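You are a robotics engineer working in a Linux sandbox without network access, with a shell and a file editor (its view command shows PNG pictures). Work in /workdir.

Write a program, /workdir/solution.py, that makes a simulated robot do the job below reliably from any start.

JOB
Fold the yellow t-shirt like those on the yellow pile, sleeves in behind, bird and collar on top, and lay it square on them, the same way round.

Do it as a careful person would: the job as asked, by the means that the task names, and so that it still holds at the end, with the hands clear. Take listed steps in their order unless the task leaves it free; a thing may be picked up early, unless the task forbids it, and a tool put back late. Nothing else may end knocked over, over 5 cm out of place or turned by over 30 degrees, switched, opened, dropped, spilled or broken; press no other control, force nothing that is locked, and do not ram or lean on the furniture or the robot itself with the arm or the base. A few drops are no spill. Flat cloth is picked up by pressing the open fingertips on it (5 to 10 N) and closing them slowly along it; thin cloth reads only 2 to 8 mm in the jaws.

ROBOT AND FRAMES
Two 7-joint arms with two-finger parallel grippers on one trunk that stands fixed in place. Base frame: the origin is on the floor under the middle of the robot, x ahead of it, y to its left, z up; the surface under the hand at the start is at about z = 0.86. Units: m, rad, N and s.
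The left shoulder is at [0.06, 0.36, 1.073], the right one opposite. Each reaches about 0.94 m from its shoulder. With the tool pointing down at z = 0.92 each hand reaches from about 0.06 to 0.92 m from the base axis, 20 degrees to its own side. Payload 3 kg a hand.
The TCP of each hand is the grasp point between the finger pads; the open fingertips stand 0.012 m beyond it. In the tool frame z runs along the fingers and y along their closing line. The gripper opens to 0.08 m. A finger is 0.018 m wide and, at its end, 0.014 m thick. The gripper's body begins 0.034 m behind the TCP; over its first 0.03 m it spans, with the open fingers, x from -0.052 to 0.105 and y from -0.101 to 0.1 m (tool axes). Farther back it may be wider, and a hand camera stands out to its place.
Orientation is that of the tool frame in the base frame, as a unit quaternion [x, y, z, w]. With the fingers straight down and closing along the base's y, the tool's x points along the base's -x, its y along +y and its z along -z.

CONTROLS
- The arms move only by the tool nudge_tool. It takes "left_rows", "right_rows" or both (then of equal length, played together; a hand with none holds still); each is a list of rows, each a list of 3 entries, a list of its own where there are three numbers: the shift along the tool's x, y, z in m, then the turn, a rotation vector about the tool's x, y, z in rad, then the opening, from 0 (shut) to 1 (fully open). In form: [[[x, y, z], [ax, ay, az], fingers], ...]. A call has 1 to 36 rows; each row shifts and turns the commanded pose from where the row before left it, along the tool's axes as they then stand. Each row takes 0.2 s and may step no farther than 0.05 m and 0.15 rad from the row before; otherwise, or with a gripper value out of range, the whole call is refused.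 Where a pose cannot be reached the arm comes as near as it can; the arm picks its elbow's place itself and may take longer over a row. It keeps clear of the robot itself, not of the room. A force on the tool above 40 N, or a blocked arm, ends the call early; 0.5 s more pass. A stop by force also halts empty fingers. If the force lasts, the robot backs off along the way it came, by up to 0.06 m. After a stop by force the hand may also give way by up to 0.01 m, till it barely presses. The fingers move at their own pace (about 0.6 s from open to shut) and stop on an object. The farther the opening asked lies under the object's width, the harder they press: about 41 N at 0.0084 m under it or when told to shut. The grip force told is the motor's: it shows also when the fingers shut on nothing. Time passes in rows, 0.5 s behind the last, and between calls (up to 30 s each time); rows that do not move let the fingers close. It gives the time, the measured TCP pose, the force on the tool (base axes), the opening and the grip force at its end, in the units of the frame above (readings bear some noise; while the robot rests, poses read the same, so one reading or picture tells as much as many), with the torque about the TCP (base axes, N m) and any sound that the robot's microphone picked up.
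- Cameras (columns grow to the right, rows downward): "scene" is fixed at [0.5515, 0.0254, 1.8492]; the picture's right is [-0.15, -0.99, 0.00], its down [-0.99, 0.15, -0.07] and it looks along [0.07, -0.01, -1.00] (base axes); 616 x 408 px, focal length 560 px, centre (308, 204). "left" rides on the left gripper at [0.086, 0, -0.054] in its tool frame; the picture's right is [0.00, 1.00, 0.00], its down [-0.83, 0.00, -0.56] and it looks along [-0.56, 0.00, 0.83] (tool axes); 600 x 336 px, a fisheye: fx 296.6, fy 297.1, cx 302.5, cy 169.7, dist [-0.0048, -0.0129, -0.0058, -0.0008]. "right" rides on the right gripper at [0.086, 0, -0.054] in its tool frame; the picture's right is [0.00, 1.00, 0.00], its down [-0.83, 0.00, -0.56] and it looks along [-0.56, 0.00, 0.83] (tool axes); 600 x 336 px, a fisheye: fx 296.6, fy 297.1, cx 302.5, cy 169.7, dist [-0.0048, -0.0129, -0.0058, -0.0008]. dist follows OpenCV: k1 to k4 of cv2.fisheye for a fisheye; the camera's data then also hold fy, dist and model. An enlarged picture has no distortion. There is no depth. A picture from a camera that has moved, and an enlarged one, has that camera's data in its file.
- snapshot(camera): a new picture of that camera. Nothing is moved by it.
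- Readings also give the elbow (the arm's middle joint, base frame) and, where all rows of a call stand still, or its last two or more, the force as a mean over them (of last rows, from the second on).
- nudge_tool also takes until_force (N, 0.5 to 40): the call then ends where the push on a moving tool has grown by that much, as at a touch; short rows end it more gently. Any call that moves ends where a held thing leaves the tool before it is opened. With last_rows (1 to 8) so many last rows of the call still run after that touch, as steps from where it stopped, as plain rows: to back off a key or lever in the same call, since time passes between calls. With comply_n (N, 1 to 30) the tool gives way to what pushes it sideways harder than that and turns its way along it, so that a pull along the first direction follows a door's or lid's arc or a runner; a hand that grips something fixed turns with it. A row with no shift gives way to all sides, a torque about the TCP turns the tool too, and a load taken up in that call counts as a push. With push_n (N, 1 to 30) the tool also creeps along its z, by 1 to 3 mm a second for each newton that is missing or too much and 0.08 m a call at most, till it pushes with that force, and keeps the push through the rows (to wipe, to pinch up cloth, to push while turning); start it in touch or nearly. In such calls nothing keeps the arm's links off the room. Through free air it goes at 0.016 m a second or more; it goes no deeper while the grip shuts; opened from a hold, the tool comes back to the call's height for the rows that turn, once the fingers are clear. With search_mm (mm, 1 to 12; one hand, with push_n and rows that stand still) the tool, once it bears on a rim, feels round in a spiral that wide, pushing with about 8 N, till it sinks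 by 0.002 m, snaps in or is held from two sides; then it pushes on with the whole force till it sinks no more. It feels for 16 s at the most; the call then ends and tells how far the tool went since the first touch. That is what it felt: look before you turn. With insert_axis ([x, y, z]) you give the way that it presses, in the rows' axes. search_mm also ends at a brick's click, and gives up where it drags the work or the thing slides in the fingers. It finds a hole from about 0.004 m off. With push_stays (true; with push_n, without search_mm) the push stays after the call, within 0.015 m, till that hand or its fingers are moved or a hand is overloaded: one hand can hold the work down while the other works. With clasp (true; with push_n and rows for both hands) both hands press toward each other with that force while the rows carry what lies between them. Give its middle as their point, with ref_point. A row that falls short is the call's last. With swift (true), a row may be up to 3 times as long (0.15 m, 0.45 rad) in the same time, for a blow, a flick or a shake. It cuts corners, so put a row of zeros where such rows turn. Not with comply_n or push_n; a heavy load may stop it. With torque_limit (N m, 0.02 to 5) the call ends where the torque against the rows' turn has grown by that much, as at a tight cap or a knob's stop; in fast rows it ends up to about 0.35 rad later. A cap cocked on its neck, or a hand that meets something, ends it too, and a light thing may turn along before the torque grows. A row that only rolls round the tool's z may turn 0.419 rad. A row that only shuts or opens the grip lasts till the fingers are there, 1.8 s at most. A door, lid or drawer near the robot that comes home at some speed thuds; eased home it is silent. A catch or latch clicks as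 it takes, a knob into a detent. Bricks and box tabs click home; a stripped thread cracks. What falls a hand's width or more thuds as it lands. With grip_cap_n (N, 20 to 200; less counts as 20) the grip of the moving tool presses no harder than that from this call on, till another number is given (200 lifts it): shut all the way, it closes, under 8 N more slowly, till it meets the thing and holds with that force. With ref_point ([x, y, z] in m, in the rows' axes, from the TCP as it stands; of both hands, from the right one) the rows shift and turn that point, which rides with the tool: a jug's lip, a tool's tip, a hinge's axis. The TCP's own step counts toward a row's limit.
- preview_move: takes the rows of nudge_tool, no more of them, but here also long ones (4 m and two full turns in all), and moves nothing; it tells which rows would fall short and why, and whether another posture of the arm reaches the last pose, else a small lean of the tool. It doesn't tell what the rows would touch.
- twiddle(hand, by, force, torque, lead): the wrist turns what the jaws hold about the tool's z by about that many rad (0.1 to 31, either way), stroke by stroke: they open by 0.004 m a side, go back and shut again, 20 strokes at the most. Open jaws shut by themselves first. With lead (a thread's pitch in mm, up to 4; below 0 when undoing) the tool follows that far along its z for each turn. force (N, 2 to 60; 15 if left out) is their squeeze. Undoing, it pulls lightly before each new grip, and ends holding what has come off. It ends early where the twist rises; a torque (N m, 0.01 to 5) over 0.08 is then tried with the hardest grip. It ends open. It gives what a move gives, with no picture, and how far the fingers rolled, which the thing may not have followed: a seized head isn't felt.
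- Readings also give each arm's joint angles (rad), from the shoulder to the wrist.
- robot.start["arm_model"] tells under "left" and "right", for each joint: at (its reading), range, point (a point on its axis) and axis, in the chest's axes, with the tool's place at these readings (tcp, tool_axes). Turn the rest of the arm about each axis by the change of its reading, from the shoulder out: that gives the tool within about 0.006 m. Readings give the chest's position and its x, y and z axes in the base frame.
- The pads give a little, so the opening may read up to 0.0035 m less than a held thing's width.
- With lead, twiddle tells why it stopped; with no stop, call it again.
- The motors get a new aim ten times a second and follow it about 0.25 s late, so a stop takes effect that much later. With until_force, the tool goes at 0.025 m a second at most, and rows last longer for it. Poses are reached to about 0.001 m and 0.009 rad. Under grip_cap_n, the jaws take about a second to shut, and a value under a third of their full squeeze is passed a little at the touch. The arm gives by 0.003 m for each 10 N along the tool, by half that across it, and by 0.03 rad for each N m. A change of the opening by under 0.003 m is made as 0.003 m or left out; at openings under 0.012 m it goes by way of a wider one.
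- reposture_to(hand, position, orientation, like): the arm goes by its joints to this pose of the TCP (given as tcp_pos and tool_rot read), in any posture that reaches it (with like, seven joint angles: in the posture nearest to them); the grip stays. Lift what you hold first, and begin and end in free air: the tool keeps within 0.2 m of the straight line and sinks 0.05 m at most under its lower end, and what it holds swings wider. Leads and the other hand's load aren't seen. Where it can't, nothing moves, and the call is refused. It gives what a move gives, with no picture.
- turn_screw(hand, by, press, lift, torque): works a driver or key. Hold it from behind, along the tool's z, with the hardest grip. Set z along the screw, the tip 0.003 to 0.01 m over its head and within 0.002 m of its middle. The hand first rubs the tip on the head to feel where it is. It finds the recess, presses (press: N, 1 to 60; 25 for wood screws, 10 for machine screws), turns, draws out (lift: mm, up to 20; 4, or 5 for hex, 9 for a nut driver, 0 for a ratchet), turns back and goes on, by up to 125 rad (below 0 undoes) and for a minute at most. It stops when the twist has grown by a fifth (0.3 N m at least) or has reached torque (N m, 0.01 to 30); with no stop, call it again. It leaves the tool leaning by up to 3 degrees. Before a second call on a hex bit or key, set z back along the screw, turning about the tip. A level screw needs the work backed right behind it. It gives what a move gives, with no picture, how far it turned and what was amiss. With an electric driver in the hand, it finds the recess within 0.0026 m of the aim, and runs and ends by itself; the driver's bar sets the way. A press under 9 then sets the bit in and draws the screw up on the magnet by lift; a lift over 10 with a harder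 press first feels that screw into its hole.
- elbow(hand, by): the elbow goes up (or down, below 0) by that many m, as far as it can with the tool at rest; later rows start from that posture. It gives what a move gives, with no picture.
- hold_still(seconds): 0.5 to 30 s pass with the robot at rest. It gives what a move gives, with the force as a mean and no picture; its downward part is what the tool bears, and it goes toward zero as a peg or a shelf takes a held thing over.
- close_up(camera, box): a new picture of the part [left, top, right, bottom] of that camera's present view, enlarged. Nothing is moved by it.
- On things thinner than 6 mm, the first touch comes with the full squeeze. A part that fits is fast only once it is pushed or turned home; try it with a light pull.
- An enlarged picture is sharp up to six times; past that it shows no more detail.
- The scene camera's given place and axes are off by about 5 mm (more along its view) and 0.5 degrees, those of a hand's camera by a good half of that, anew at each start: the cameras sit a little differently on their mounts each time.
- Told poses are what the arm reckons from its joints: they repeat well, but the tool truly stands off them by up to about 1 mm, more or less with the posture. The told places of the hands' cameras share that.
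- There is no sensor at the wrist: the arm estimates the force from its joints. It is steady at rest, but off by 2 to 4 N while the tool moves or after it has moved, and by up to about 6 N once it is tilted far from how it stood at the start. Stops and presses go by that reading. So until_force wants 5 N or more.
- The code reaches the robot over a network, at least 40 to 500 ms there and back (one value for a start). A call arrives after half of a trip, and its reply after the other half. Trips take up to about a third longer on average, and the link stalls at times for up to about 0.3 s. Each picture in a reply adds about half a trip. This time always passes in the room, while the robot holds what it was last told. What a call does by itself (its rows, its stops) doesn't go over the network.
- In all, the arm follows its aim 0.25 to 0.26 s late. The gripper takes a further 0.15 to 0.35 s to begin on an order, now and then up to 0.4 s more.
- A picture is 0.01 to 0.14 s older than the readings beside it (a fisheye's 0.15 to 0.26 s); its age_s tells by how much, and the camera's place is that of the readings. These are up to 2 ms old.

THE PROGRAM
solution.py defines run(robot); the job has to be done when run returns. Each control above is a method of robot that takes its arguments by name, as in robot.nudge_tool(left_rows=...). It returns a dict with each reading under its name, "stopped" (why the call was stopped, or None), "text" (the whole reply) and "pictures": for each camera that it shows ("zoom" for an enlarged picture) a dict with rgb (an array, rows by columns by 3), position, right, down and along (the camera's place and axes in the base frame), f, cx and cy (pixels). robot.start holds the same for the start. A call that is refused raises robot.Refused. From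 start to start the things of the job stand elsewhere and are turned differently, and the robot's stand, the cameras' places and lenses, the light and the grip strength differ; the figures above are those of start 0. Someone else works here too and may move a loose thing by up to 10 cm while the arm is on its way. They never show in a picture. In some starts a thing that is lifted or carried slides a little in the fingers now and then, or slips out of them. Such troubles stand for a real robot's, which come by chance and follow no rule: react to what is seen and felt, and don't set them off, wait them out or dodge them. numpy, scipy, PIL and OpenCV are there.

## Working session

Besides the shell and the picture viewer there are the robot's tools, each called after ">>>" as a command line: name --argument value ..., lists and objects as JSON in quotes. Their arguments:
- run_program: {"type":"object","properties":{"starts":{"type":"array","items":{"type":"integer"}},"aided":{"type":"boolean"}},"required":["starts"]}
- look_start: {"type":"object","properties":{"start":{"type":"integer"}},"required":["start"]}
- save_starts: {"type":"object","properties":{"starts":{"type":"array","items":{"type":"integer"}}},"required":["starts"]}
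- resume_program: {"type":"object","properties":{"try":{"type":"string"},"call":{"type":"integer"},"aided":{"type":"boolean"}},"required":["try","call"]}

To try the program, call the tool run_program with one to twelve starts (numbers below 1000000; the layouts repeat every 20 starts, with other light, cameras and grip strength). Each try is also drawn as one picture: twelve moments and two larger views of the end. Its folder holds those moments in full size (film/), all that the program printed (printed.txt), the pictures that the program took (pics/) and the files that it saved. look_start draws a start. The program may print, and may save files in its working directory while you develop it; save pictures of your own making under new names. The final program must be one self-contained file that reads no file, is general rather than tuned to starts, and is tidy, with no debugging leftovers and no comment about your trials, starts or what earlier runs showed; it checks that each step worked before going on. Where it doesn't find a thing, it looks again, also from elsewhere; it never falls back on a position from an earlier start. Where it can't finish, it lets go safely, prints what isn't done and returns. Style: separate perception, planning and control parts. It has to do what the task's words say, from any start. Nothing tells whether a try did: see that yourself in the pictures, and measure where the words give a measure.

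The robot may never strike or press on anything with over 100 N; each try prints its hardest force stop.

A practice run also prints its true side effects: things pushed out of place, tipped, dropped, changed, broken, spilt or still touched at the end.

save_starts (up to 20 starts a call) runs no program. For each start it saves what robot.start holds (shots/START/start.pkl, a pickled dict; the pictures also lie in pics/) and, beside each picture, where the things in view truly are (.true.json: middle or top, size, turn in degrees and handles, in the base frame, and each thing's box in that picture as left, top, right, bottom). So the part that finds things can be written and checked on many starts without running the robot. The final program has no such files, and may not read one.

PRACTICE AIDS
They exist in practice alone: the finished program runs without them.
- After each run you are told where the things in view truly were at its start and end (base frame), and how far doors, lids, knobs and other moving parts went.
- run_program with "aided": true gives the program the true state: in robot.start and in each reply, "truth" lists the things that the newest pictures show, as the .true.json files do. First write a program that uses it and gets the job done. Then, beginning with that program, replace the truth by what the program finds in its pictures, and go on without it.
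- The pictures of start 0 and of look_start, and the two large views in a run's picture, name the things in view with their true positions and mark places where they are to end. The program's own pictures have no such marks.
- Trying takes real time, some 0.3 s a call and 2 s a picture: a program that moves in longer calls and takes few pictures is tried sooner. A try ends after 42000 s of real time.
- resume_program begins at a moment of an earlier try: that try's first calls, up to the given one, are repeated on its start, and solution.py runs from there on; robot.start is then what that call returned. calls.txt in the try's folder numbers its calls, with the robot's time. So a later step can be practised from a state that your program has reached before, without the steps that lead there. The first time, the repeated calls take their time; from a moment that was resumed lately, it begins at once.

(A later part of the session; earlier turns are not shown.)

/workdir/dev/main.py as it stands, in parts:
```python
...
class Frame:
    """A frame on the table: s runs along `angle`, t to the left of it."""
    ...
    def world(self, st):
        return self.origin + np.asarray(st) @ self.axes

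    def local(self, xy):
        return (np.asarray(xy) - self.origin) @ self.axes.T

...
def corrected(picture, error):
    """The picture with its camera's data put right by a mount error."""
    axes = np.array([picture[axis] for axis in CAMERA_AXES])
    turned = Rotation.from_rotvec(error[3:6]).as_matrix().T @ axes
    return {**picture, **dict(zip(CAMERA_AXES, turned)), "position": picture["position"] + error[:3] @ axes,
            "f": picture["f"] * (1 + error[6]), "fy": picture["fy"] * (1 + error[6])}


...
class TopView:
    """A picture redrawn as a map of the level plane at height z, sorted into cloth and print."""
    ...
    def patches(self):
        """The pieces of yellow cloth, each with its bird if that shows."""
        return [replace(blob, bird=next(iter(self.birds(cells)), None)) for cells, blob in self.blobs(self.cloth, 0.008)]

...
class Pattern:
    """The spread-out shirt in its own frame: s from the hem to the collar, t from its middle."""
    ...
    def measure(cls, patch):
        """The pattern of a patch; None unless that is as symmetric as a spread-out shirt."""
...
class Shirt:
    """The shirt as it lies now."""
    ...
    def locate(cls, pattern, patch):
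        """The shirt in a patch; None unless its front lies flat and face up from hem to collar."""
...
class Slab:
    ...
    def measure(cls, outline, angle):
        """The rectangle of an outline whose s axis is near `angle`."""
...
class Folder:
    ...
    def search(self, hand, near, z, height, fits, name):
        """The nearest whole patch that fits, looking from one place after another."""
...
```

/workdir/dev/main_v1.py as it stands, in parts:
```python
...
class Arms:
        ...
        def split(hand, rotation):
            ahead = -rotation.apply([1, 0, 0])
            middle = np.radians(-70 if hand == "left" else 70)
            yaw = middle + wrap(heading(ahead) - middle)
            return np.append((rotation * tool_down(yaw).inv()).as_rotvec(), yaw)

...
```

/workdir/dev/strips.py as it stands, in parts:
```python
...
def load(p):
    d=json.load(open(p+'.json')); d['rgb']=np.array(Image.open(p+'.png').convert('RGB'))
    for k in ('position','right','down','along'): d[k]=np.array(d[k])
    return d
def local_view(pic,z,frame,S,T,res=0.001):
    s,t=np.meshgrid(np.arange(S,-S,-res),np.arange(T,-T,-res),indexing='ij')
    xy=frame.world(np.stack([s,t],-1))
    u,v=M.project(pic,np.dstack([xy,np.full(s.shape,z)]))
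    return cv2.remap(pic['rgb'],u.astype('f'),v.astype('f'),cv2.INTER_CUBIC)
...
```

>>> run_program --starts '[1000,1001,1095,1052,1076,1013,1022,1028,1039,1046,1083,1071]'

```text
start 1000: the program ran to its end; ended at 238 s after 148 calls; force stops 0; side effects: none; picture: runs/022_start1000/film.png
truly, at the start (base frame, m): yellow t-shirt middle [0.642, -0.181, 0.862], its own corners (two of the hem, then the upper outer ends) [[0.484, -0.018, 0.862], [0.441, -0.284, 0.865], [0.695, -0.401, 0.863], [0.762, 0.012, 0.863]], the middle of its top edge [0.801, -0.206, 0.862], 100% lying open; folded yellow t-shirt middle [0.588, 0.285, 0.898], turned -109.0 degrees; folded yellow t-shirt middle [0.596, 0.279, 0.878], turned -111.0 degrees; shirt pile board middle [0.599, 0.286, 0.881], turned -110.0 degrees; separated paint bottle middle [0.88, 0.25, 0.908], turned 90.0 degrees; separated paint bottle middle [0.88, 0.18, 0.908], turned 90.0 degrees; blunt pencil middle [0.851, 0.35, 0.864], turned -84.0 degrees; blunt pencil middle [0.851, 0.39, 0.864], turned -87.0 degrees; blunt pencil middle [0.851, 0.43, 0.864], turned -90.0 degrees; airbrush colour cup middle [0.88, 0.07, 0.876], turned 90.0 degrees
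truly, at the end (base frame, m): yellow t-shirt middle [0.579, 0.283, 0.921], its own corners (two of the hem, then the upper outer ends) [[0.661, 0.293, 0.918], [0.633, 0.223, 0.916], [0.629, 0.276, 0.928], [0.62, 0.253, 0.922]], the middle of its top edge [0.662, 0.254, 0.91], 29% lying open; folded yellow t-shirt middle [0.588, 0.285, 0.898], turned -109.0 degrees; folded yellow t-shirt middle [0.596, 0.279, 0.878], turned -111.0 degrees; shirt pile board middle [0.599, 0.286, 0.881], turned -110.0 degrees; separated paint bottle middle [0.88, 0.25, 0.908], turned 90.0 degrees; blunt pencil middle [0.851, 0.35, 0.864], turned -84.0 degrees; separated paint bottle middle [0.88, 0.18, 0.908], turned 90.0 degrees
truly, parts that move: paint shaker switch turns from 0 (shut) to 36 (open) degrees: -0 at the start, -0 to -0 on the way, -0 at the end; ultrasonic run key slides from 0 (shut) to 4 (open) mm: -0 at the start, -0 to -0 on the way, -0 at the end; paint shaker cup turns from 0 (shut) to 360 (open) degrees: -0 at the start, -0 to -0 on the way, -0 at the end; shavings drawer slides from 0 (shut) to 78 (open) mm: 0 at the start, 0 to 0 on the way, 0 at the end; painting bench top far left drawer slides from 0 (shut) to 601 (open) mm: 0 at the start, 0 to 0 on the way, 0 at the end; painting bench bottom far left drawer slides from 0 (shut) to 601 (open) mm: 0 at the start, 0 to 0 on the way, 0 at the end
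Done: the shirt lies folded on the pile.

start 1001: the program ran to its end; ended at 532 s after 261 calls; force stops 0; side effects: none; picture: runs/022_start1001/film.png
truly, at the start (base frame, m): yellow t-shirt middle [0.635, -0.18, 0.862], its own corners (two of the hem, then the upper outer ends) [[0.819, -0.313, 0.862], [0.816, -0.043, 0.865], [0.545, 0.028, 0.863], [0.55, -0.39, 0.863]], the middle of its top edge [0.474, -0.182, 0.862], 100% lying open; folded yellow t-shirt middle [0.591, 0.331, 0.898], turned -85.0 degrees; folded yellow t-shirt middle [0.6, 0.338, 0.878], turned -88.0 degrees; shirt pile board middle [0.6, 0.337, 0.881], turned -86.0 degrees; separated paint bottle middle [0.88, 0.25, 0.908], turned 90.0 degrees; separated paint bottle middle [0.88, 0.18, 0.908], turned 90.0 degrees; blunt pencil middle [0.851, 0.35, 0.864], turned -84.0 degrees; blunt pencil middle [0.851, 0.39, 0.864], turned -87.0 degrees
truly, at the end (base frame, m): yellow t-shirt middle [0.586, 0.334, 0.922], its own corners (two of the hem, then the upper outer ends) [[0.629, 0.306, 0.919], [0.656, 0.318, 0.922], [0.639, 0.339, 0.924], [0.634, 0.376, 0.93]], the middle of its top edge [0.679, 0.334, 0.922], 28% lying open; folded yellow t-shirt middle [0.591, 0.331, 0.898], turned -85.0 degrees; folded yellow t-shirt middle [0.601, 0.338, 0.878], turned -88.0 degrees; shirt pile board middle [0.601, 0.337, 0.881], turned -86.0 degrees; blunt pencil middle [0.851, 0.35, 0.864], turned -84.0 degrees; separated paint bottle middle [0.88, 0.25, 0.908], turned 90.0 degrees; blunt pencil middle [0.851, 0.39, 0.864], turned -87.0 degrees; blunt pencil middle [0.851, 0.43, 0.864], turned -90.0 degrees
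truly, parts that move: ultrasonic run key slides from 0 (shut) to 4 (open) mm: -0 at the start, -0 to -0 on the way, -0 at the end; paint shaker switch turns from 0 (shut) to 36 (open) degrees: -0 at the start, -0 to -0 on the way, -0 at the end; paint shaker cup turns from 0 (shut) to 360 (open) degrees: -0 at the start, -0 to -0 on the way, -0 at the end; shavings drawer slides from 0 (shut) to 78 (open) mm: 0 at the start, 0 to 0 on the way, 0 at the end
Trying again: the shirt has been moved
Trying again: the shirt has been moved
Trying again: the shirt has been moved
Done: the shirt lies folded on the pile.

start 1095: the program ran to its end; ended at 306 s after 144 calls; force stops 0; side effects: none; picture: runs/022_start1095/film.png
truly, at the start (base frame, m): yellow t-shirt middle [0.642, -0.18, 0.862], its own corners (two of the hem, then the upper outer ends) [[0.451, -0.058, 0.862], [0.47, -0.326, 0.865], [0.744, -0.382, 0.863], [0.715, 0.035, 0.863]], the middle of its top edge [0.803, -0.168, 0.862], 100% lying open; folded yellow t-shirt middle [0.59, 0.274, 0.898], turned -77.0 degrees; folded yellow t-shirt middle [0.598, 0.285, 0.878], turned -79.0 degrees; shirt pile board middle [0.599, 0.281, 0.881], turned -78.0 degrees; separated paint bottle middle [0.88, 0.25, 0.908], turned 90.0 degrees; blunt pencil middle [0.851, 0.35, 0.864], turned -84.0 degrees; blunt pencil middle [0.851, 0.39, 0.864], turned -87.0 degrees; separated paint bottle middle [0.88, 0.18, 0.908], turned 90.0 degrees
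truly, at the end (base frame, m): yellow t-shirt middle [0.582, 0.276, 0.92], its own corners (two of the hem, then the upper outer ends) [[0.651, 0.332, 0.917], [0.674, 0.248, 0.917], [0.605, 0.313, 0.924], [0.635, 0.271, 0.913]], the middle of its top edge [0.669, 0.292, 0.911], 29% lying open; folded yellow t-shirt middle [0.59, 0.274, 0.898], turned -77.0 degrees; folded yellow t-shirt middle [0.598, 0.285, 0.878], turned -79.0 degrees; shirt pile board middle [0.599, 0.281, 0.881], turned -78.0 degrees; separated paint bottle middle [0.88, 0.25, 0.908], turned 90.0 degrees; separated paint bottle middle [0.88, 0.18, 0.908], turned 90.0 degrees; blunt pencil middle [0.851, 0.35, 0.864], turned -84.0 degrees
truly, parts that move: paint shaker switch turns from 0 (shut) to 36 (open) degrees: -0 at the start, -0 to -0 on the way, -0 at the end; ultrasonic run key slides from 0 (shut) to 4 (open) mm: -0 at the start, -0 to -0 on the way, -0 at the end; painting bench top left drawer slides from 0 (shut) to 601 (open) mm: 0 at the start, 0 to 0 on the way, 0 at the end; painting bench bottom left drawer slides from 0 (shut) to 601 (open) mm: 0 at the start, 0 to 0 on the way, 0 at the end; painting bench top far left drawer slides from 0 (shut) to 601 (open) mm: 0 at the start, 0 to 0 on the way, 0 at the end; painting bench bottom far left drawer slides from 0 (shut) to 601 (open) mm: 0 at the start, 0 to 0 on the way, 0 at the end; paint shaker cup turns from 0 (shut) to 360 (open) degrees: -0 at the start, -0 to -0 on the way, -0 at the end; shavings drawer slides from 0 (shut) to 78 (open) mm: 0 at the start, 0 to 0 on the way, 0 at the end
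Done: the shirt lies folded on the pile.

start 1052: the program ran to its end; ended at 267 s after 144 calls; force stops 0; side effects: none; picture: runs/022_start1052/film.png
truly, at the start (base frame, m): yellow t-shirt middle [0.635, -0.181, 0.862], its own corners (two of the hem, then the upper outer ends) [[0.835, -0.287, 0.862], [0.795, -0.021, 0.865], [0.517, 0.013, 0.863], [0.579, -0.4, 0.863]], the middle of its top edge [0.476, -0.204, 0.862], 100% lying open; folded yellow t-shirt middle [0.582, 0.321, 0.898], turned -82.0 degrees; folded yellow t-shirt middle [0.592, 0.33, 0.878], turned -84.0 degrees; shirt pile board middle [0.592, 0.327, 0.881], turned -83.0 degrees
truly, at the end (base frame, m): yellow t-shirt middle [0.572, 0.321, 0.919], its own corners (two of the hem, then the upper outer ends) [[0.656, 0.365, 0.92], [0.654, 0.253, 0.917], [0.612, 0.308, 0.913], [0.609, 0.305, 0.917]], the middle of its top edge [0.656, 0.351, 0.918], 30% lying open; folded yellow t-shirt middle [0.582, 0.321, 0.898], turned -82.0 degrees; folded yellow t-shirt middle [0.592, 0.33, 0.878], turned -84.0 degrees; shirt pile board middle [0.592, 0.327, 0.881], turned -83.0 degrees; blunt pencil middle [0.851, 0.35, 0.864], turned -84.0 degrees; separated paint bottle middle [0.88, 0.25, 0.908], turned 90.0 degrees; blunt pencil middle [0.851, 0.39, 0.864], turned -87.0 degrees
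truly, parts that move: ultrasonic run key slides from 0 (shut) to 4 (open) mm: -0 at the start, -0 to -0 on the way, -0 at the end; paint shaker switch turns from 0 (shut) to 36 (open) degrees: -0 at the start, -0 to -0 on the way, -0 at the end; paint shaker cup turns from 0 (shut) to 360 (open) degrees: -0 at the start, -0 to -0 on the way, -0 at the end; shavings drawer slides from 0 (shut) to 78 (open) mm: 0 at the start, 0 to 0 on the way, 0 at the end
Done: the shirt lies folded on the pile.

start 1076: the program ran to its end; ended at 254 s after 144 calls; force stops 0; side effects: none; picture: runs/022_start1076/film.png
truly, at the start (base frame, m): yellow t-shirt middle [0.642, -0.18, 0.862], its own corners (two of the hem, then the upper outer ends) [[0.491, -0.011, 0.862], [0.437, -0.275, 0.865], [0.686, -0.403, 0.863], [0.771, 0.006, 0.863]], the middle of its top edge [0.8, -0.213, 0.862], 100% lying open; folded yellow t-shirt middle [0.592, 0.249, 0.898], turned -73.0 degrees; folded yellow t-shirt middle [0.6, 0.261, 0.878], turned -76.0 degrees; shirt pile board middle [0.601, 0.257, 0.881], turned -75.0 degrees; blunt pencil middle [0.851, 0.35, 0.864], turned -84.0 degrees; separated paint bottle middle [0.88, 0.25, 0.908], turned 90.0 degrees; blunt pencil middle [0.851, 0.39, 0.864], turned -87.0 degrees; blunt pencil middle [0.851, 0.43, 0.864], turned -90.0 degrees; separated paint bottle middle [0.88, 0.18, 0.908], turned 90.0 degrees; airbrush colour cup middle [0.88, 0.01, 0.876], turned 90.0 degrees
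truly, at the end (base frame, m): yellow t-shirt middle [0.581, 0.25, 0.92], its own corners (two of the hem, then the upper outer ends) [[0.654, 0.296, 0.918], [0.678, 0.23, 0.921], [0.604, 0.287, 0.922], [0.619, 0.241, 0.913]], the middle of its top edge [0.664, 0.279, 0.919], 29% lying open; folded yellow t-shirt middle [0.593, 0.25, 0.898], turned -73.0 degrees; folded yellow t-shirt middle [0.6, 0.261, 0.878], turned -76.0 degrees; shirt pile board middle [0.601, 0.257, 0.881], turned -75.0 degrees; separated paint bottle middle [0.88, 0.25, 0.908], turned 90.0 degrees; separated paint bottle middle [0.88, 0.18, 0.908], turned 90.0 degrees; blunt pencil middle [0.851, 0.35, 0.864], turned -84.0 degrees
truly, parts that move: paint shaker switch turns from 0 (shut) to 36 (open) degrees: -0 at the start, -0 to -0 on the way, -0 at the end; ultrasonic run key slides from 0 (shut) to 4 (open) mm: -0 at the start, -0 to -0 on the way, -0 at the end; paint shaker cup turns from 0 (shut) to 360 (open) degrees: -0 at the start, -0 to -0 on the way, -0 at the end; shavings drawer slides from 0 (shut) to 78 (open) mm: 0 at the start, 0 to 0 on the way, 0 at the end
Done: the shirt lies folded on the pile.

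start 1013: the program ran to its end; ended at 249 s after 145 calls; force stops 0; side effects: none; picture: runs/022_start1013/film.png
truly, at the start (base frame, m): yellow t-shirt middle [0.635, -0.18, 0.862], its own corners (two of the hem, then the upper outer ends) [[0.824, -0.306, 0.862], [0.81, -0.037, 0.865], [0.537, 0.024, 0.863], [0.558, -0.393, 0.863]], the middle of its top edge [0.474, -0.188, 0.862], 100% lying open; folded yellow t-shirt middle [0.607, 0.28, 0.898], turned -86.0 degrees; folded yellow t-shirt middle [0.617, 0.286, 0.878], turned -89.0 degrees; shirt pile board middle [0.617, 0.286, 0.881], turned -87.0 degrees; separated paint bottle middle [0.88, 0.25, 0.908], turned 90.0 degrees; separated paint bottle middle [0.88, 0.18, 0.908], turned 90.0 degrees; blunt pencil middle [0.851, 0.35, 0.864], turned -84.0 degrees
truly, at the end (base frame, m): yellow t-shirt middle [0.599, 0.283, 0.922], its own corners (two of the hem, then the upper outer ends) [[0.675, 0.333, 0.918], [0.672, 0.271, 0.923], [0.639, 0.296, 0.916], [0.63, 0.261, 0.927]], the middle of its top edge [0.691, 0.284, 0.912], 27% lying open; folded yellow t-shirt middle [0.608, 0.28, 0.898], turned -86.0 degrees; folded yellow t-shirt middle [0.617, 0.286, 0.878], turned -89.0 degrees; shirt pile board middle [0.618, 0.286, 0.881], turned -87.0 degrees; separated paint bottle middle [0.88, 0.25, 0.908], turned 90.0 degrees; separated paint bottle middle [0.88, 0.18, 0.908], turned 90.0 degrees; blunt pencil middle [0.851, 0.35, 0.864], turned -84.0 degrees; blunt pencil middle [0.851, 0.39, 0.864], turned -87.0 degrees
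truly, parts that move: paint shaker switch turns from 0 (shut) to 36 (open) degrees: -0 at the start, -0 to -0 on the way, -0 at the end; ultrasonic run key slides from 0 (shut) to 4 (open) mm: -0 at the start, -0 to -0 on the way, -0 at the end; paint shaker cup turns from 0 (shut) to 360 (open) degrees: -0 at the start, -0 to -0 on the way, -0 at the end; shavings drawer slides from 0 (shut) to 78 (open) mm: 0 at the start, 0 to 0 on the way, 0 at the end
Done: the shirt lies folded on the pile.

start 1022: the program ran to its end; ended at 275 s after 149 calls; force stops 0; side effects: none; picture: runs/022_start1022/film.png
truly, at the start (base frame, m): yellow t-shirt middle [0.642, -0.18, 0.862], its own corners (two of the hem, then the upper outer ends) [[0.462, -0.042, 0.862], [0.458, -0.312, 0.865], [0.727, -0.391, 0.863], [0.733, 0.028, 0.863]], the middle of its top edge [0.803, -0.183, 0.862], 100% lying open; folded yellow t-shirt middle [0.588, 0.3, 0.898], turned -66.0 degrees; folded yellow t-shirt middle [0.593, 0.312, 0.878], turned -69.0 degrees; shirt pile board middle [0.595, 0.308, 0.881], turned -67.0 degrees
truly, at the end (base frame, m): yellow t-shirt middle [0.579, 0.299, 0.92], its own corners (two of the hem, then the upper outer ends) [[0.633, 0.386, 0.918], [0.676, 0.275, 0.918], [0.6, 0.335, 0.921], [0.62, 0.299, 0.913]], the middle of its top edge [0.659, 0.336, 0.913], 29% lying open; folded yellow t-shirt middle [0.588, 0.3, 0.898], turned -66.0 degrees; folded yellow t-shirt middle [0.593, 0.312, 0.878], turned -69.0 degrees; shirt pile board middle [0.595, 0.308, 0.881], turned -67.0 degrees; separated paint bottle middle [0.88, 0.25, 0.908], turned 90.0 degrees; blunt pencil middle [0.851, 0.35, 0.864], turned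 -84.0 degrees; blunt pencil middle [0.851, 0.39, 0.864], turned -87.0 degrees; separated paint bottle middle [0.88, 0.18, 0.908], turned 90.0 degrees
truly, parts that move: paint shaker switch turns from 0 (shut) to 36 (open) degrees: -0 at the start, -0 to -0 on the way, -0 at the end; ultrasonic run key slides from 0 (shut) to 4 (open) mm: -0 at the start, -0 to -0 on the way, -0 at the end; paint shaker cup turns from 0 (shut) to 360 (open) degrees: -0 at the start, -0 to -0 on the way, -0 at the end; painting bench top left drawer slides from 0 (shut) to 601 (open) mm: 0 at the start, 0 to 0 on the way, 0 at the end; painting bench bottom left drawer slides from 0 (shut) to 601 (open) mm: 0 at the start, 0 to 0 on the way, 0 at the end; painting bench top far left drawer slides from 0 (shut) to 601 (open) mm: 0 at the start, 0 to 0 on the way, 0 at the end; painting bench bottom far left drawer slides from 0 (shut) to 601 (open) mm: 0 at the start, 0 to 0 on the way, 0 at the end; shavings drawer slides from 0 (shut) to 78 (open) mm: 0 at the start, 0 to 0 on the way, 0 at the end
Done: the shirt lies folded on the pile.

start 1028: the program ran to its end; ended at 259 s after 153 calls; force stops 0; side effects: none; picture: runs/022_start1028/film.png
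truly, at the start (base frame, m): yellow t-shirt middle [0.635, -0.179, 0.862], its own corners (two of the hem, then the upper outer ends) [[0.793, -0.342, 0.862], [0.837, -0.076, 0.865], [0.582, 0.042, 0.863], [0.514, -0.371, 0.863]], the middle of its top edge [0.476, -0.153, 0.862], 100% lying open; folded yellow t-shirt middle [0.598, 0.32, 0.898], turned -80.0 degrees; folded yellow t-shirt middle [0.607, 0.33, 0.878], turned -83.0 degrees; shirt pile board middle [0.607, 0.326, 0.881], turned -81.0 degrees; separated paint bottle middle [0.88, 0.25, 0.908], turned 90.0 degrees; blunt pencil middle [0.851, 0.35, 0.864], turned -84.0 degrees; blunt pencil middle [0.851, 0.39, 0.864], turned -87.0 degrees; separated paint bottle middle [0.88, 0.18, 0.908], turned 90.0 degrees; blunt pencil middle [0.851, 0.43, 0.864], turned -90.0 degrees
truly, at the end (base frame, m): yellow t-shirt middle [0.594, 0.319, 0.921], its own corners (two of the hem, then the upper outer ends) [[0.659, 0.36, 0.919], [0.679, 0.292, 0.917], [0.644, 0.349, 0.924], [0.643, 0.303, 0.928]], the middle of its top edge [0.682, 0.328, 0.91], 30% lying open; folded yellow t-shirt middle [0.598, 0.32, 0.898], turned -80.0 degrees; folded yellow t-shirt middle [0.607, 0.33, 0.878], turned -83.0 degrees; shirt pile board middle [0.607, 0.326, 0.881], turned -81.0 degrees; separated paint bottle middle [0.88, 0.25, 0.908], turned 90.0 degrees; blunt pencil middle [0.851, 0.35, 0.864], turned -84.0 degrees; blunt pencil middle [0.851, 0.39, 0.864], turned -87.0 degrees; blunt pencil middle [0.851, 0.43, 0.864], turned -90.0 degrees; separated paint bottle middle [0.88, 0.18, 0.908], turned 90.0 degrees
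truly, parts that move: paint shaker switch turns from 0 (shut) to 36 (open) degrees: -0 at the start, -0 to -0 on the way, -0 at the end; ultrasonic run key slides from 0 (shut) to 4 (open) mm: -0 at the start, -0 to -0 on the way, -0 at the end; paint shaker cup turns from 0 (shut) to 360 (open) degrees: -0 at the start, -0 to -0 on the way, -0 at the end; shavings drawer slides from 0 (shut) to 78 (open) mm: 0 at the start, 0 to 0 on the way, 0 at the end; painting bench top far left drawer slides from 0 (shut) to 601 (open) mm: 0 at the start, 0 to 0 on the way, 0 at the end; painting bench bottom far left drawer slides from 0 (shut) to 601 (open) mm: 0 at the start, 0 to 0 on the way, 0 at the end
Done: the shirt lies folded on the pile.

start 1039: the program ran to its end; ended at 267 s after 144 calls; force stops 0; side effects: none; picture: runs/022_start1039/film.png
truly, at the start (base frame, m): yellow t-shirt middle [0.642, -0.179, 0.862], its own corners (two of the hem, then the upper outer ends) [[0.45, -0.06, 0.862], [0.472, -0.328, 0.865], [0.747, -0.381, 0.863], [0.713, 0.036, 0.863]], the middle of its top edge [0.803, -0.166, 0.862], 100% lying open; folded yellow t-shirt middle [0.581, 0.275, 0.898], turned -87.0 degrees; folded yellow t-shirt middle [0.59, 0.28, 0.878], turned -90.0 degrees; shirt pile board middle [0.591, 0.281, 0.881], turned -88.0 degrees; blunt pencil middle [0.851, 0.35, 0.864], turned -84.0 degrees; blunt pencil middle [0.851, 0.39, 0.864], turned -87.0 degrees; blunt pencil middle [0.851, 0.43, 0.864], turned -90.0 degrees; separated paint bottle middle [0.88, 0.25, 0.908], turned 90.0 degrees; airbrush colour cup middle [0.88, 0.01, 0.876], turned 90.0 degrees
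truly, at the end (base frame, m): yellow t-shirt middle [0.567, 0.281, 0.92], its own corners (two of the hem, then the upper outer ends) [[0.646, 0.344, 0.916], [0.652, 0.252, 0.919], [0.605, 0.289, 0.923], [0.609, 0.286, 0.913]], the middle of its top edge [0.654, 0.281, 0.914], 29% lying open; folded yellow t-shirt middle [0.583, 0.276, 0.898], turned -87.0 degrees; folded yellow t-shirt middle [0.591, 0.28, 0.878], turned -90.0 degrees; shirt pile board middle [0.591, 0.281, 0.881], turned -88.0 degrees; separated paint bottle middle [0.88, 0.25, 0.908], turned 90.0 degrees
truly, parts that move: paint shaker switch turns from 0 (shut) to 36 (open) degrees: -0 at the start, -0 to -0 on the way, -0 at the end; ultrasonic run key slides from 0 (shut) to 4 (open) mm: -0 at the start, -0 to -0 on the way, -0 at the end; painting bench top left drawer slides from 0 (shut) to 601 (open) mm: 0 at the start, 0 to 0 on the way, 0 at the end; painting bench bottom left drawer slides from 0 (shut) to 601 (open) mm: 0 at the start, 0 to 0 on the way, 0 at the end; painting bench top far left drawer slides from 0 (shut) to 601 (open) mm: 0 at the start, 0 to 0 on the way, 0 at the end; paint shaker cup turns from 0 (shut) to 360 (open) degrees: -0 at the start, -0 to -0 on the way, -0 at the end; painting bench bottom far left drawer slides from 0 (shut) to 601 (open) mm: 0 at the start, 0 to 0 on the way, 0 at the end; shavings drawer slides from 0 (shut) to 78 (open) mm: 0 at the start, 0 to 0 on the way, 0 at the end
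Done: the shirt lies folded on the pile.

start 1046: the program ran to its end; ended at 258 s after 144 calls; force stops 0; side effects: none; picture: runs/022_start1046/film.png
truly, at the start (base frame, m): yellow t-shirt middle [0.635, -0.179, 0.862], its own corners (two of the hem, then the upper outer ends) [[0.802, -0.333, 0.862], [0.831, -0.065, 0.865], [0.57, 0.038, 0.863], [0.525, -0.378, 0.863]], the middle of its top edge [0.475, -0.162, 0.862], 100% lying open; folded yellow t-shirt middle [0.578, 0.256, 0.898], turned -98.0 degrees; folded yellow t-shirt middle [0.586, 0.251, 0.878], turned -101.0 degrees; shirt pile board middle [0.589, 0.259, 0.881], turned -100.0 degrees; airbrush colour cup middle [0.88, 0.01, 0.876], turned 90.0 degrees; airbrush colour cup middle [0.88, 0.07, 0.876], turned 90.0 degrees; painting bench top left drawer middle [0.777, -0.219, 0.73], slid to 0.0 (shut 0.0, open 0.601)
truly, at the end (base frame, m): yellow t-shirt middle [0.573, 0.263, 0.919], its own corners (two of the hem, then the upper outer ends) [[0.658, 0.338, 0.912], [0.642, 0.226, 0.917], [0.625, 0.274, 0.915], [0.611, 0.219, 0.925]], the middle of its top edge [0.663, 0.249, 0.91], 31% lying open; folded yellow t-shirt middle [0.578, 0.256, 0.898], turned -98.0 degrees; folded yellow t-shirt middle [0.586, 0.251, 0.878], turned -101.0 degrees; shirt pile board middle [0.589, 0.259, 0.881], turned -100.0 degrees; separated paint bottle middle [0.88, 0.25, 0.908], turned 90.0 degrees
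truly, parts that move: painting bench top left drawer slides from 0 (shut) to 601 (open) mm: 0 at the start, 0 to 0 on the way, 0 at the end; paint shaker switch turns from 0 (shut) to 36 (open) degrees: -0 at the start, -0 to -0 on the way, -0 at the end; ultrasonic run key slides from 0 (shut) to 4 (open) mm: -0 at the start, -0 to -0 on the way, -0 at the end; paint shaker cup turns from 0 (shut) to 360 (open) degrees: -0 at the start, -0 to -0 on the way, -0 at the end; shavings drawer slides from 0 (shut) to 78 (open) mm: 0 at the start, 0 to 0 on the way, 0 at the end
Done: the shirt lies folded on the pile.

start 1083: the program ran to its end; ended at 235 s after 146 calls; force stops 0; side effects: none; picture: runs/022_start1083/film.png
truly, at the start (base frame, m): yellow t-shirt middle [0.642, -0.18, 0.862], its own corners (two of the hem, then the upper outer ends) [[0.452, -0.056, 0.862], [0.469, -0.325, 0.865], [0.743, -0.383, 0.863], [0.717, 0.035, 0.863]], the middle of its top edge [0.803, -0.17, 0.862], 100% lying open; folded yellow t-shirt middle [0.591, 0.313, 0.898], turned -102.0 degrees; folded yellow t-shirt middle [0.599, 0.307, 0.878], turned -104.0 degrees; shirt pile board middle [0.602, 0.316, 0.881], turned -103.0 degrees; separated paint bottle middle [0.88, 0.25, 0.908], turned 90.0 degrees; airbrush colour cup middle [0.88, 0.01, 0.876], turned 90.0 degrees; separated paint bottle middle [0.88, 0.18, 0.908], turned 90.0 degrees; blunt pencil middle [0.851, 0.35, 0.864], turned -84.0 degrees; blunt pencil middle [0.851, 0.39, 0.864], turned -87.0 degrees; airbrush colour cup middle [0.88, 0.07, 0.876], turned 90.0 degrees; blunt pencil middle [0.851, 0.43, 0.864], turned -90.0 degrees; ultrasonic run key middle [0.971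, -0.042, 0.89], slid to -0.0 (shut 0.0, open 0.004)
truly, at the end (base frame, m): yellow t-shirt middle [0.586, 0.316, 0.921], its own corners (two of the hem, then the upper outer ends) [[0.666, 0.334, 0.919], [0.649, 0.259, 0.916], [0.638, 0.327, 0.931], [0.621, 0.315, 0.914]], the middle of its top edge [0.674, 0.301, 0.91], 30% lying open; folded yellow t-shirt middle [0.591, 0.313, 0.898], turned -102.0 degrees; folded yellow t-shirt middle [0.599, 0.307, 0.878], turned -104.0 degrees; shirt pile board middle [0.602, 0.316, 0.881], turned -103.0 degrees; separated paint bottle middle [0.88, 0.25, 0.908], turned 90.0 degrees; blunt pencil middle [0.851, 0.35, 0.864], turned -84.0 degrees; blunt pencil middle [0.851, 0.39, 0.864], turned -87.0 degrees
truly, parts that move: ultrasonic run key slides from 0 (shut) to 4 (open) mm: -0 at the start, -0 to -0 on the way, -0 at the end; paint shaker switch turns from 0 (shut) to 36 (open) degrees: -0 at the start, -0 to -0 on the way, -0 at the end; paint shaker cup turns from 0 (shut) to 360 (open) degrees: -0 at the start, -0 to -0 on the way, -0 at the end; painting bench top left drawer slides from 0 (shut) to 601 (open) mm: 0 at the start, 0 to 0 on the way, 0 at the end; painting bench bottom left drawer slides from 0 (shut) to 601 (open) mm: 0 at the start, 0 to 0 on the way, 0 at the end; painting bench top far left drawer slides from 0 (shut) to 601 (open) mm: 0 at the start, 0 to 0 on the way, 0 at the end; painting bench bottom far left drawer slides from 0 (shut) to 601 (open) mm: 0 at the start, 0 to 0 on the way, 0 at the end; shavings drawer slides from 0 (shut) to 78 (open) mm: 0 at the start, 0 to 0 on the way, 0 at the end
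Done: the shirt lies folded on the pile.

start 1071: the program ran to its end; ended at 253 s after 144 calls; force stops 0; side effects: none; picture: runs/022_start1071/film.png
truly, at the start (base frame, m): yellow t-shirt middle [0.635, -0.18, 0.862], its own corners (two of the hem, then the upper outer ends) [[0.815, -0.318, 0.862], [0.819, -0.048, 0.865], [0.551, 0.031, 0.863], [0.544, -0.388, 0.863]], the middle of its top edge [0.474, -0.177, 0.862], 100% lying open; folded yellow t-shirt middle [0.546, 0.288, 0.898], turned -80.0 degrees; folded yellow t-shirt middle [0.555, 0.298, 0.878], turned -83.0 degrees; shirt pile board middle [0.556, 0.294, 0.881], turned -81.0 degrees
truly, at the end (base frame, m): yellow t-shirt middle [0.538, 0.291, 0.921], its own corners (two of the hem, then the upper outer ends) [[0.602, 0.336, 0.921], [0.613, 0.286, 0.922], [0.575, 0.322, 0.918], [0.592, 0.28, 0.927]], the middle of its top edge [0.631, 0.3, 0.913], 29% lying open; folded yellow t-shirt middle [0.546, 0.288, 0.898], turned -80.0 degrees; folded yellow t-shirt middle [0.555, 0.298, 0.878], turned -83.0 degrees; shirt pile board middle [0.556, 0.294, 0.881], turned -81.0 degrees
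truly, parts that move: ultrasonic run key slides from 0 (shut) to 4 (open) mm: -0 at the start, -0 to -0 on the way, -0 at the end; paint shaker switch turns from 0 (shut) to 36 (open) degrees: -0 at the start, -0 to -0 on the way, -0 at the end; paint shaker cup turns from 0 (shut) to 360 (open) degrees: -0 at the start, -0 to -0 on the way, -0 at the end
Done: the shirt lies folded on the pile.
```

```bash
cd /workdir; python dev/summ.py 022 | cut -c1-220; grep '## mismatch\|## look\|## pile' runs/022_start1001/log.txt | cut -c1-170; for r in 1000 1022 1028; do grep placed_by runs/022_start$r/log.txt | tail -4; echo; done; python dev/ends.py 022
```

```text
start1000 top 0.9059 0 {'BLIND_ON': True}  pb0.0026 
   [[134 134 134 212 136] [134 134 134 212 136]] m0.00 m0.00 P3.2/3.2 pb0.0015 
   [[77 75 73 72 73] [132 133 135 212 138]] m0.00 m0.00 P2.9/2.9 pb0.0013 
   [[76 73 71 69 70] [76 76 74 74 74]] strip 0.3451 0.1454 z0.000 m0.00 m0.00 P5.0/6.1 pb0.0049 pb0.0020 pb0.0024 pb0.0078 
   end [] 0.1772, width=0.1496) [-0.0937 -0.0857] [0.088  0.0738] [-0.0233 -0.0055] rims [-0.0917  0.0819] sides [0. 0. 0. 0.] top0.000
start1001 top 0.9056 1 None  pb0.0023 
   [[132 132 132 213 132] [132 132 133 213 132]] m0.00 m0.00 P4.0/4.0 pb0.0024 
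   [[132 132 133 211 121] [72 69 68 63 61]] m0.03 m0.00 P4.0/3.4 pb0.0019 
   [[136 118 94 73 59] [18 35 51 62 74]] m0.00 m0.00 P2.2/3.4 pb0.0031 
   [[8 32 50 67 83] [111 95 80 65 54]] m0.00 m0.00 P3.6/8.1 pb0.0019 
   [[38 54 65 67 66] [60 64 62 60 66]] strip 0.3394 0.1223 z0.000 m0.13 m0.00 pb0.0030 
   [[28 48 64 68 70] [70 70 64 61 62]] strip 0.3392 0.1221 z0.000 m0.15 m0.00 pb0.0020 
   [[27 48 63 68 70] [71 72 65 59 62]] strip 0.3394 0.1222 z0.000 m0.17 m0.00 pb0.0030 
   [[28 47 63 68 70] [70 71 65 60 62]] strip 0.3395 0.1222 z0.000 m0.08 m0.00 SLIP P6.5/6.1 pb0.0021 pb- 
   end [] 0.1759, width=0.1442) [-0.0895 -0.0799] [0.0949 0.0731] [-0.0189  0.0017] rims [-0.0868  0.084 ] sides [0. 0. 0. 0.] top0.000
start1013 top 0.9066 13 None  pb0.0002 
   [[133 133 133 212 142] [133 133 133 213 141]] m0.00 m0.00 P3.8/3.2 pb0.0007 
   [[134 134 134 210 134] [74 72 71 69 66]] m0.00 m0.00 P4.2/3.5 pb0.0008 
   [[78 78 77 74 74] [73 69 68 64 60]] strip 0.3418 0.1424 z0.000 m0.02 m0.00 SLIP P6.7/6.1 pb0.0031 pb- 
   end [] 0.1777, width=0.1428) [-0.0922 -0.0731] [0.091  0.0761] [-0.0215 -0.0027] rims [-0.0797  0.0835] sides [0. 0. 0. 0.] top0.000
start1022 top 0.9039 2 {'BLIND_ON': True}  pb0.0010 
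   [[133 134 134 211 139] [134 133 134 213 142]] m0.00 m0.00 P3.3/3.3 pb0.0013 
   [[80 77 75 72 72] [131 131 135 213 140]] m0.00 m0.00 P3.3/3.3 pb0.0012 
   [[77 73 72 71 68] [82 81 80 78 75]] strip 0.3445 0.1505 z0.000 m0.00 m0.00 P6.7/6.3 pb0.0060 pb- pb0.0031 pb0.0061 
   end [] 0.1737, width=0.1550) [-0.0888 -0.0779] [0.0886 0.0879] [-0.0291  0.0009] rims [-0.0802  0.0882] sides [0. 0. 0. 0.] top0.000
start1028 top 0.9050 8 {'BLIND_ON': True}  pb0.0019 
   [[132 132 133 213 137] [133 132 132 211 136]] m0.00 m0.00 P3.6/3.6 REFUSED pb0.0010 REFUSED 
   [[132 133 133 212 132] [76 73 72 69 67]] m0.00 m0.00 P3.6/3.6 pb0.0012 
   [[84 85 81 78 77] [67 67 67 63 62]] strip 0.3405 0.1465 z0.000 m0.00 m0.00 P7.2/6.0 pb0.0058 pb- pb0.0010 pb0.0066 
   end [] 0.1737, width=0.1526) [-0.0884 -0.084 ] [0.0885 0.0806] [-0.0222 -0.0038] rims [-0.0889  0.0853] sides [0. 0. 0. 0.] top0.000
start1039 top 0.9054 19 None  pb0.0016 
   [[134 133 133 212 135] [134 133 133 212 137]] m0.00 m0.00 P3.5/3.5 pb0.0004 
   [[77 77 76 73 72] [132 133 133 212 136]] m0.00 m0.00 P3.5/3.2 pb0.0008 
   [[73 73 72 70 69] [86 85 83 76 73]] strip 0.3415 0.1520 z0.000 m0.00 m0.00 P7.4/7.0 pb0.0047 pb0.0006 
   end [] 0.1717, width=0.1591) [-0.0952 -0.077 ] [0.0815 0.0922] [-0.0351  0.003 ] rims [-0.0798  0.0944] sides [0. 0. 0. 0.] top0.000
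start1046 top 0.9060 6 None  pb0.0019 
   [[133 134 134 212 144] [133 134 134 212 143]] m0.00 m0.00 P3.7/3.5 pb0.0019 
   [[133 133 134 211 138] [74 73 74 72 72]] m0.00 m0.00 P3.2/3.0 pb0.0021 
   [[76 75 73 72 74] [73 71 70 68 67]] strip 0.3423 0.1425 z0.000 m0.01 m0.00 P6.7/6.0 pb0.0031 pb0.0020 
   end [] 0.1757, width=0.1578) [-0.0921 -0.0814] [0.0915 0.0921] [-0.0219  0.0048] rims [-0.0843  0.0966] sides [0. 0. 0. 0.] top0.000
start1052 top 0.9056 12 None  pb0.0005 
   [[132 133 134 213 137] [133 134 134 213 138]] m0.00 m0.00 P2.8/3.2 pb0.0018 
   [[133 133 134 214 136] [80 77 76 74 72]] m0.00 m0.00 P3.2/3.2 pb0.0015 
   [[77 79 77 78 78] [83 80 74 69 66]] strip 0.3433 0.1521 z0.000 m0.00 m0.00 P6.4/5.2 pb0.0033 pb- 
   end [] 0.1745, width=0.1663) [-0.0926 -0.0918] [0.0886 0.085 ] [-0.0294  0.0084] rims [-0.0959  0.0894] sides [0. 0. 0. 0.] top0.000
start1071 top 0.9052 11 None  pb0.0018 
   [[132 133 132 212 136] [132 132 133 213 137]] m0.00 m0.00 P3.6/3.6 pb0.0029 
   [[133 133 133 210 128] [74 71 71 68 65]] m0.00 m0.00 P4.0/3.3 pb0.0017 
   [[83 81 78 76 74] [71 68 69 68 67]] strip 0.3407 0.1466 z0.000 m0.00 m0.01 P6.9/6.3 pb0.0044 pb0.0015 
   end [] 0.1758, width=0.1497) [-0.0931 -0.0779] [0.0891 0.0841] [-0.0234 -0.0013] rims [-0.0812  0.0885] sides [0. 0. 0. 0.] top0.000
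start1076 top 0.9051 16 None  pb0.0011 
   [[134 134 134 211 139] [134 134 134 212 139]] m0.00 m0.00 P3.6/3.6 pb0.0010 
   [[75 75 74 71 72] [132 133 134 212 139]] m0.00 m0.00 P3.3/3.0 pb0.0011 
   [[73 75 73 74 75] [85 83 79 76 72]] strip 0.3444 0.1524 z0.000 m0.00 m0.00 P7.3/7.3 pb0.0053 pb- 
   end [] 0.1766, width=0.1530) [-0.0933 -0.0727] [0.0877 0.0868] [-0.0327  0.0013] rims [-0.0791  0.0902] sides [0. 0. 0. 0.] top0.000
start1083 top 0.9058 3 None  pb0.0010 
   [[133 133 133 212 136] [134 133 133 211 136]] m0.00 m0.00 P3.4/3.5 pb0.0008 
   [[79 77 75 75 74] [132 133 133 212 136]] m0.00 m0.00 P3.4/3.0 pb0.0010 
   [[77 74 71 70 68] [83 83 80 78 77]] strip 0.3417 0.1517 z0.000 m0.00 m0.00 SLIP P5.4/6.6 pb0.0047 pb0.0038 
   end [] 0.1783, width=0.1553) [-0.0912 -0.0793] [0.0928 0.0864] [-0.0198  0.0034] rims [-0.0796  0.0908] sides [0. 0. 0. 0.] top0.000
start1095 top 0.9057 15 None  pb0.0023 
   [[134 134 134 211 136] [134 134 134 213 140]] m0.00 m0.00 P3.6/3.6 pb0.0025 
   [[74 73 73 71 72] [131 133 135 212 140]] m0.00 m0.00 P3.3/3.3 pb0.0017 
   [[71 70 70 71 72] [85 84 80 76 74]] strip 0.3451 0.1499 z0.000 m0.01 m0.00 P6.0/7.2 pb0.0031 pb- 
   end [] 0.1759, width=0.1527) [-0.0915 -0.0803] [0.0895 0.0826] [-0.0288  0.001 ] rims [-0.0822  0.0846] sides [0. 0. 0. 0.] top0.000
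## pile Frame(origin=array([0.589 , 0.3322]), angle=0.0866) 0.1713 0.1569 0.9056 [-0.0334  0.005 ] 0.0020
## look Frame(origin=array([ 0.8116, -0.1817]), angle=-3.1296) [[132, 132, 132, 213, 132], [132, 132, 133, 213, 132]]
## mismatch 0.0001
## mismatch 0.0037
## look Frame(origin=array([ 0.5316, -0.283 ]), angle=1.0101) [[132, 132, 133, 211, 121], [72, 69, 68, 63, 61]]
## mismatch 0.0295
## mismatch 0.0
## look Frame(origin=array([ 0.5817, -0.2958]), angle=1.2457) [[136, 118, 94, 73, 59], [18, 35, 51, 62, 74]]
## mismatch 0.0010
## mismatch 0.0
## look Frame(origin=array([ 0.5061, -0.2584]), angle=0.9335) [[8, 32, 50, 67, 83], [111, 95, 80, 65, 54]]
## mismatch 0.0011
## mismatch 0.0027
## look Frame(origin=array([ 0.5416, -0.2996]), angle=1.0677) [[38, 54, 65, 67, 66], [60, 64, 62, 60, 66]]
## mismatch 0.1260
## mismatch 0.0001
## look Frame(origin=array([ 0.5323, -0.2942]), angle=1.0195) [[28, 48, 64, 68, 70], [70, 70, 64, 61, 62]]
## mismatch 0.1475
## mismatch 0.0005
## look Frame(origin=array([ 0.5316, -0.2934]), angle=1.0150) [[27, 48, 63, 68, 70], [71, 72, 65, 59, 62]]
## mismatch 0.1700
## mismatch 0.0007
## look Frame(origin=array([ 0.5313, -0.2934]), angle=1.0174) [[28, 47, 63, 68, 70], [70, 71, 65, 60, 62]]
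## mismatch 0.0809
## mismatch 0.0
## placed_by (array([-0.0009,  0.0023]), 0.0222, 0.0049)
## placed_by (array([-0.0019,  0.0004]), 0.0013, 0.0020)
## placed_by (array([-0.0023, -0.0007]), -0.0007, 0.0024)
## placed_by (array([-0.0036, -0.0026]), -0.0296, 0.0078)

## placed_by (array([0.0012, 0.003 ]), 0.0243, 0.0060)
## placed_by None
## placed_by (array([ 0.0023, -0.0004]), -0.0076, 0.0031)
## placed_by (array([-0.002 , -0.0004]), -0.0375, 0.0061)

## placed_by (array([0.0009, 0.0037]), 0.0190, 0.0058)
## placed_by None
## placed_by (array([ 0.0003, -0.0003]), -0.0057, 0.0010)
## placed_by (array([-0.0038, -0.0019]), -0.0218, 0.0066)
```

View /tmp/m.png

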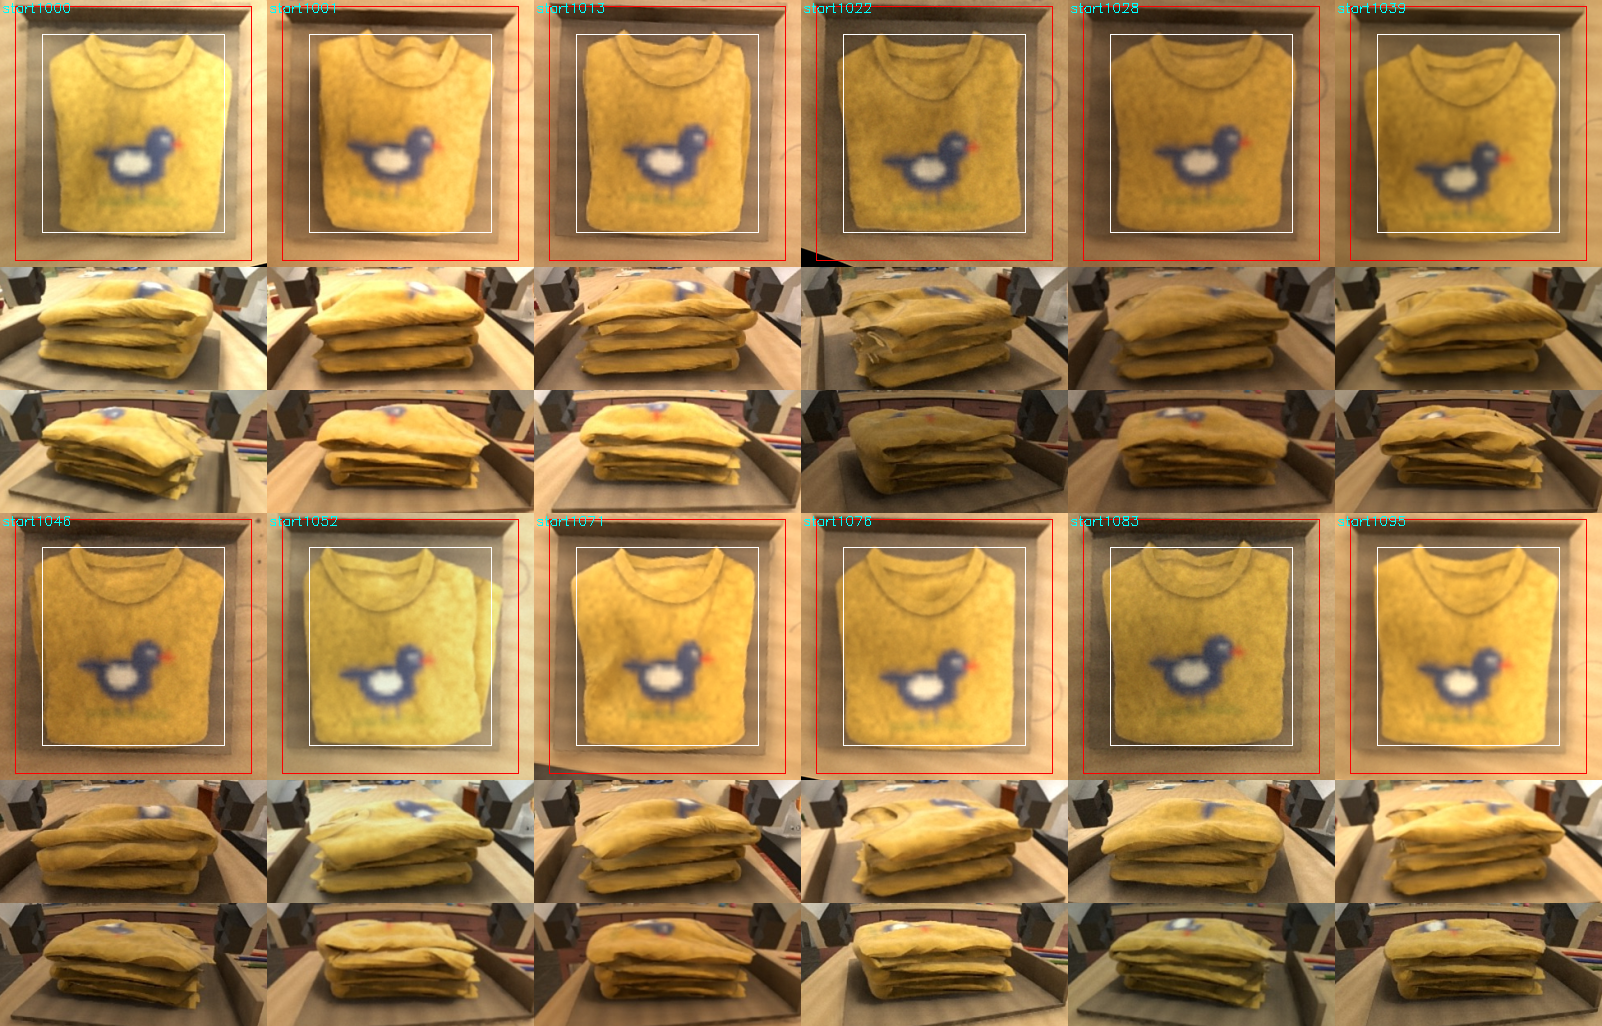

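```bash
cd /workdir; cat > dev/looks.py <<'E'
"""The right camera's picture at each look, with the patch and the fitted pattern."""
import sys,glob,re; sys.path.insert(0,'dev')
import numpy as np, cv2, main as M
from strips import load, local_view
def looks(d):
    L=open(d+'/log.txt').read(); fs=sorted(glob.glob(d+'/pics/*_right.png'))
    err=np.array(re.findall(r'## calib \d \[(.*?)\]',L,re.S)[-1].split(),float)
    pic=lambda m: M.corrected(load(fs[len(re.findall(r"snapshot \{'camera': 'right'\}",L[:m.start()]))][:-4]),err)
    patch=lambda p: max(M.TopView(p,0.865).patches(),key=lambda e:e.area)
    pat=M.Pattern.measure(patch(pic(re.search('## pattern',L))))
    return pat,[(pic(m),patch(pic(m))) for m in re.finditer('## look',L)]
if __name__=='__main__':
    pat,ls=looks('runs/'+sys.argv[1]); ims=[]
    for p,pa in ls[1:6]:
        sh=M.Shirt.locate(pat,pa); fr=M.Frame(pa.centre,1.05)
        im=local_view(p,0.865,fr,0.24,0.2,0.0012)[...,::-1].copy(); raw=im.copy()
        px=lambda xy: np.int32((np.array([0.2,0.24])-fr.local(xy)[:,::-1])/0.0012)
        cv2.polylines(im,[px(pa.outline),px(pa.bird.outline)],True,(0,0,255),1)
        cv2.polylines(im,[px(sh.frame.world(pat.outline)),px(sh.frame.world(pat.bird))],True,(255,0,0),1)
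        ims.append(np.vstack([raw,im]))
    cv2.imwrite('/tmp/m.png',np.hstack(ims))
E
python dev/looks.py 022_start1001
```

```text
(no output)
```

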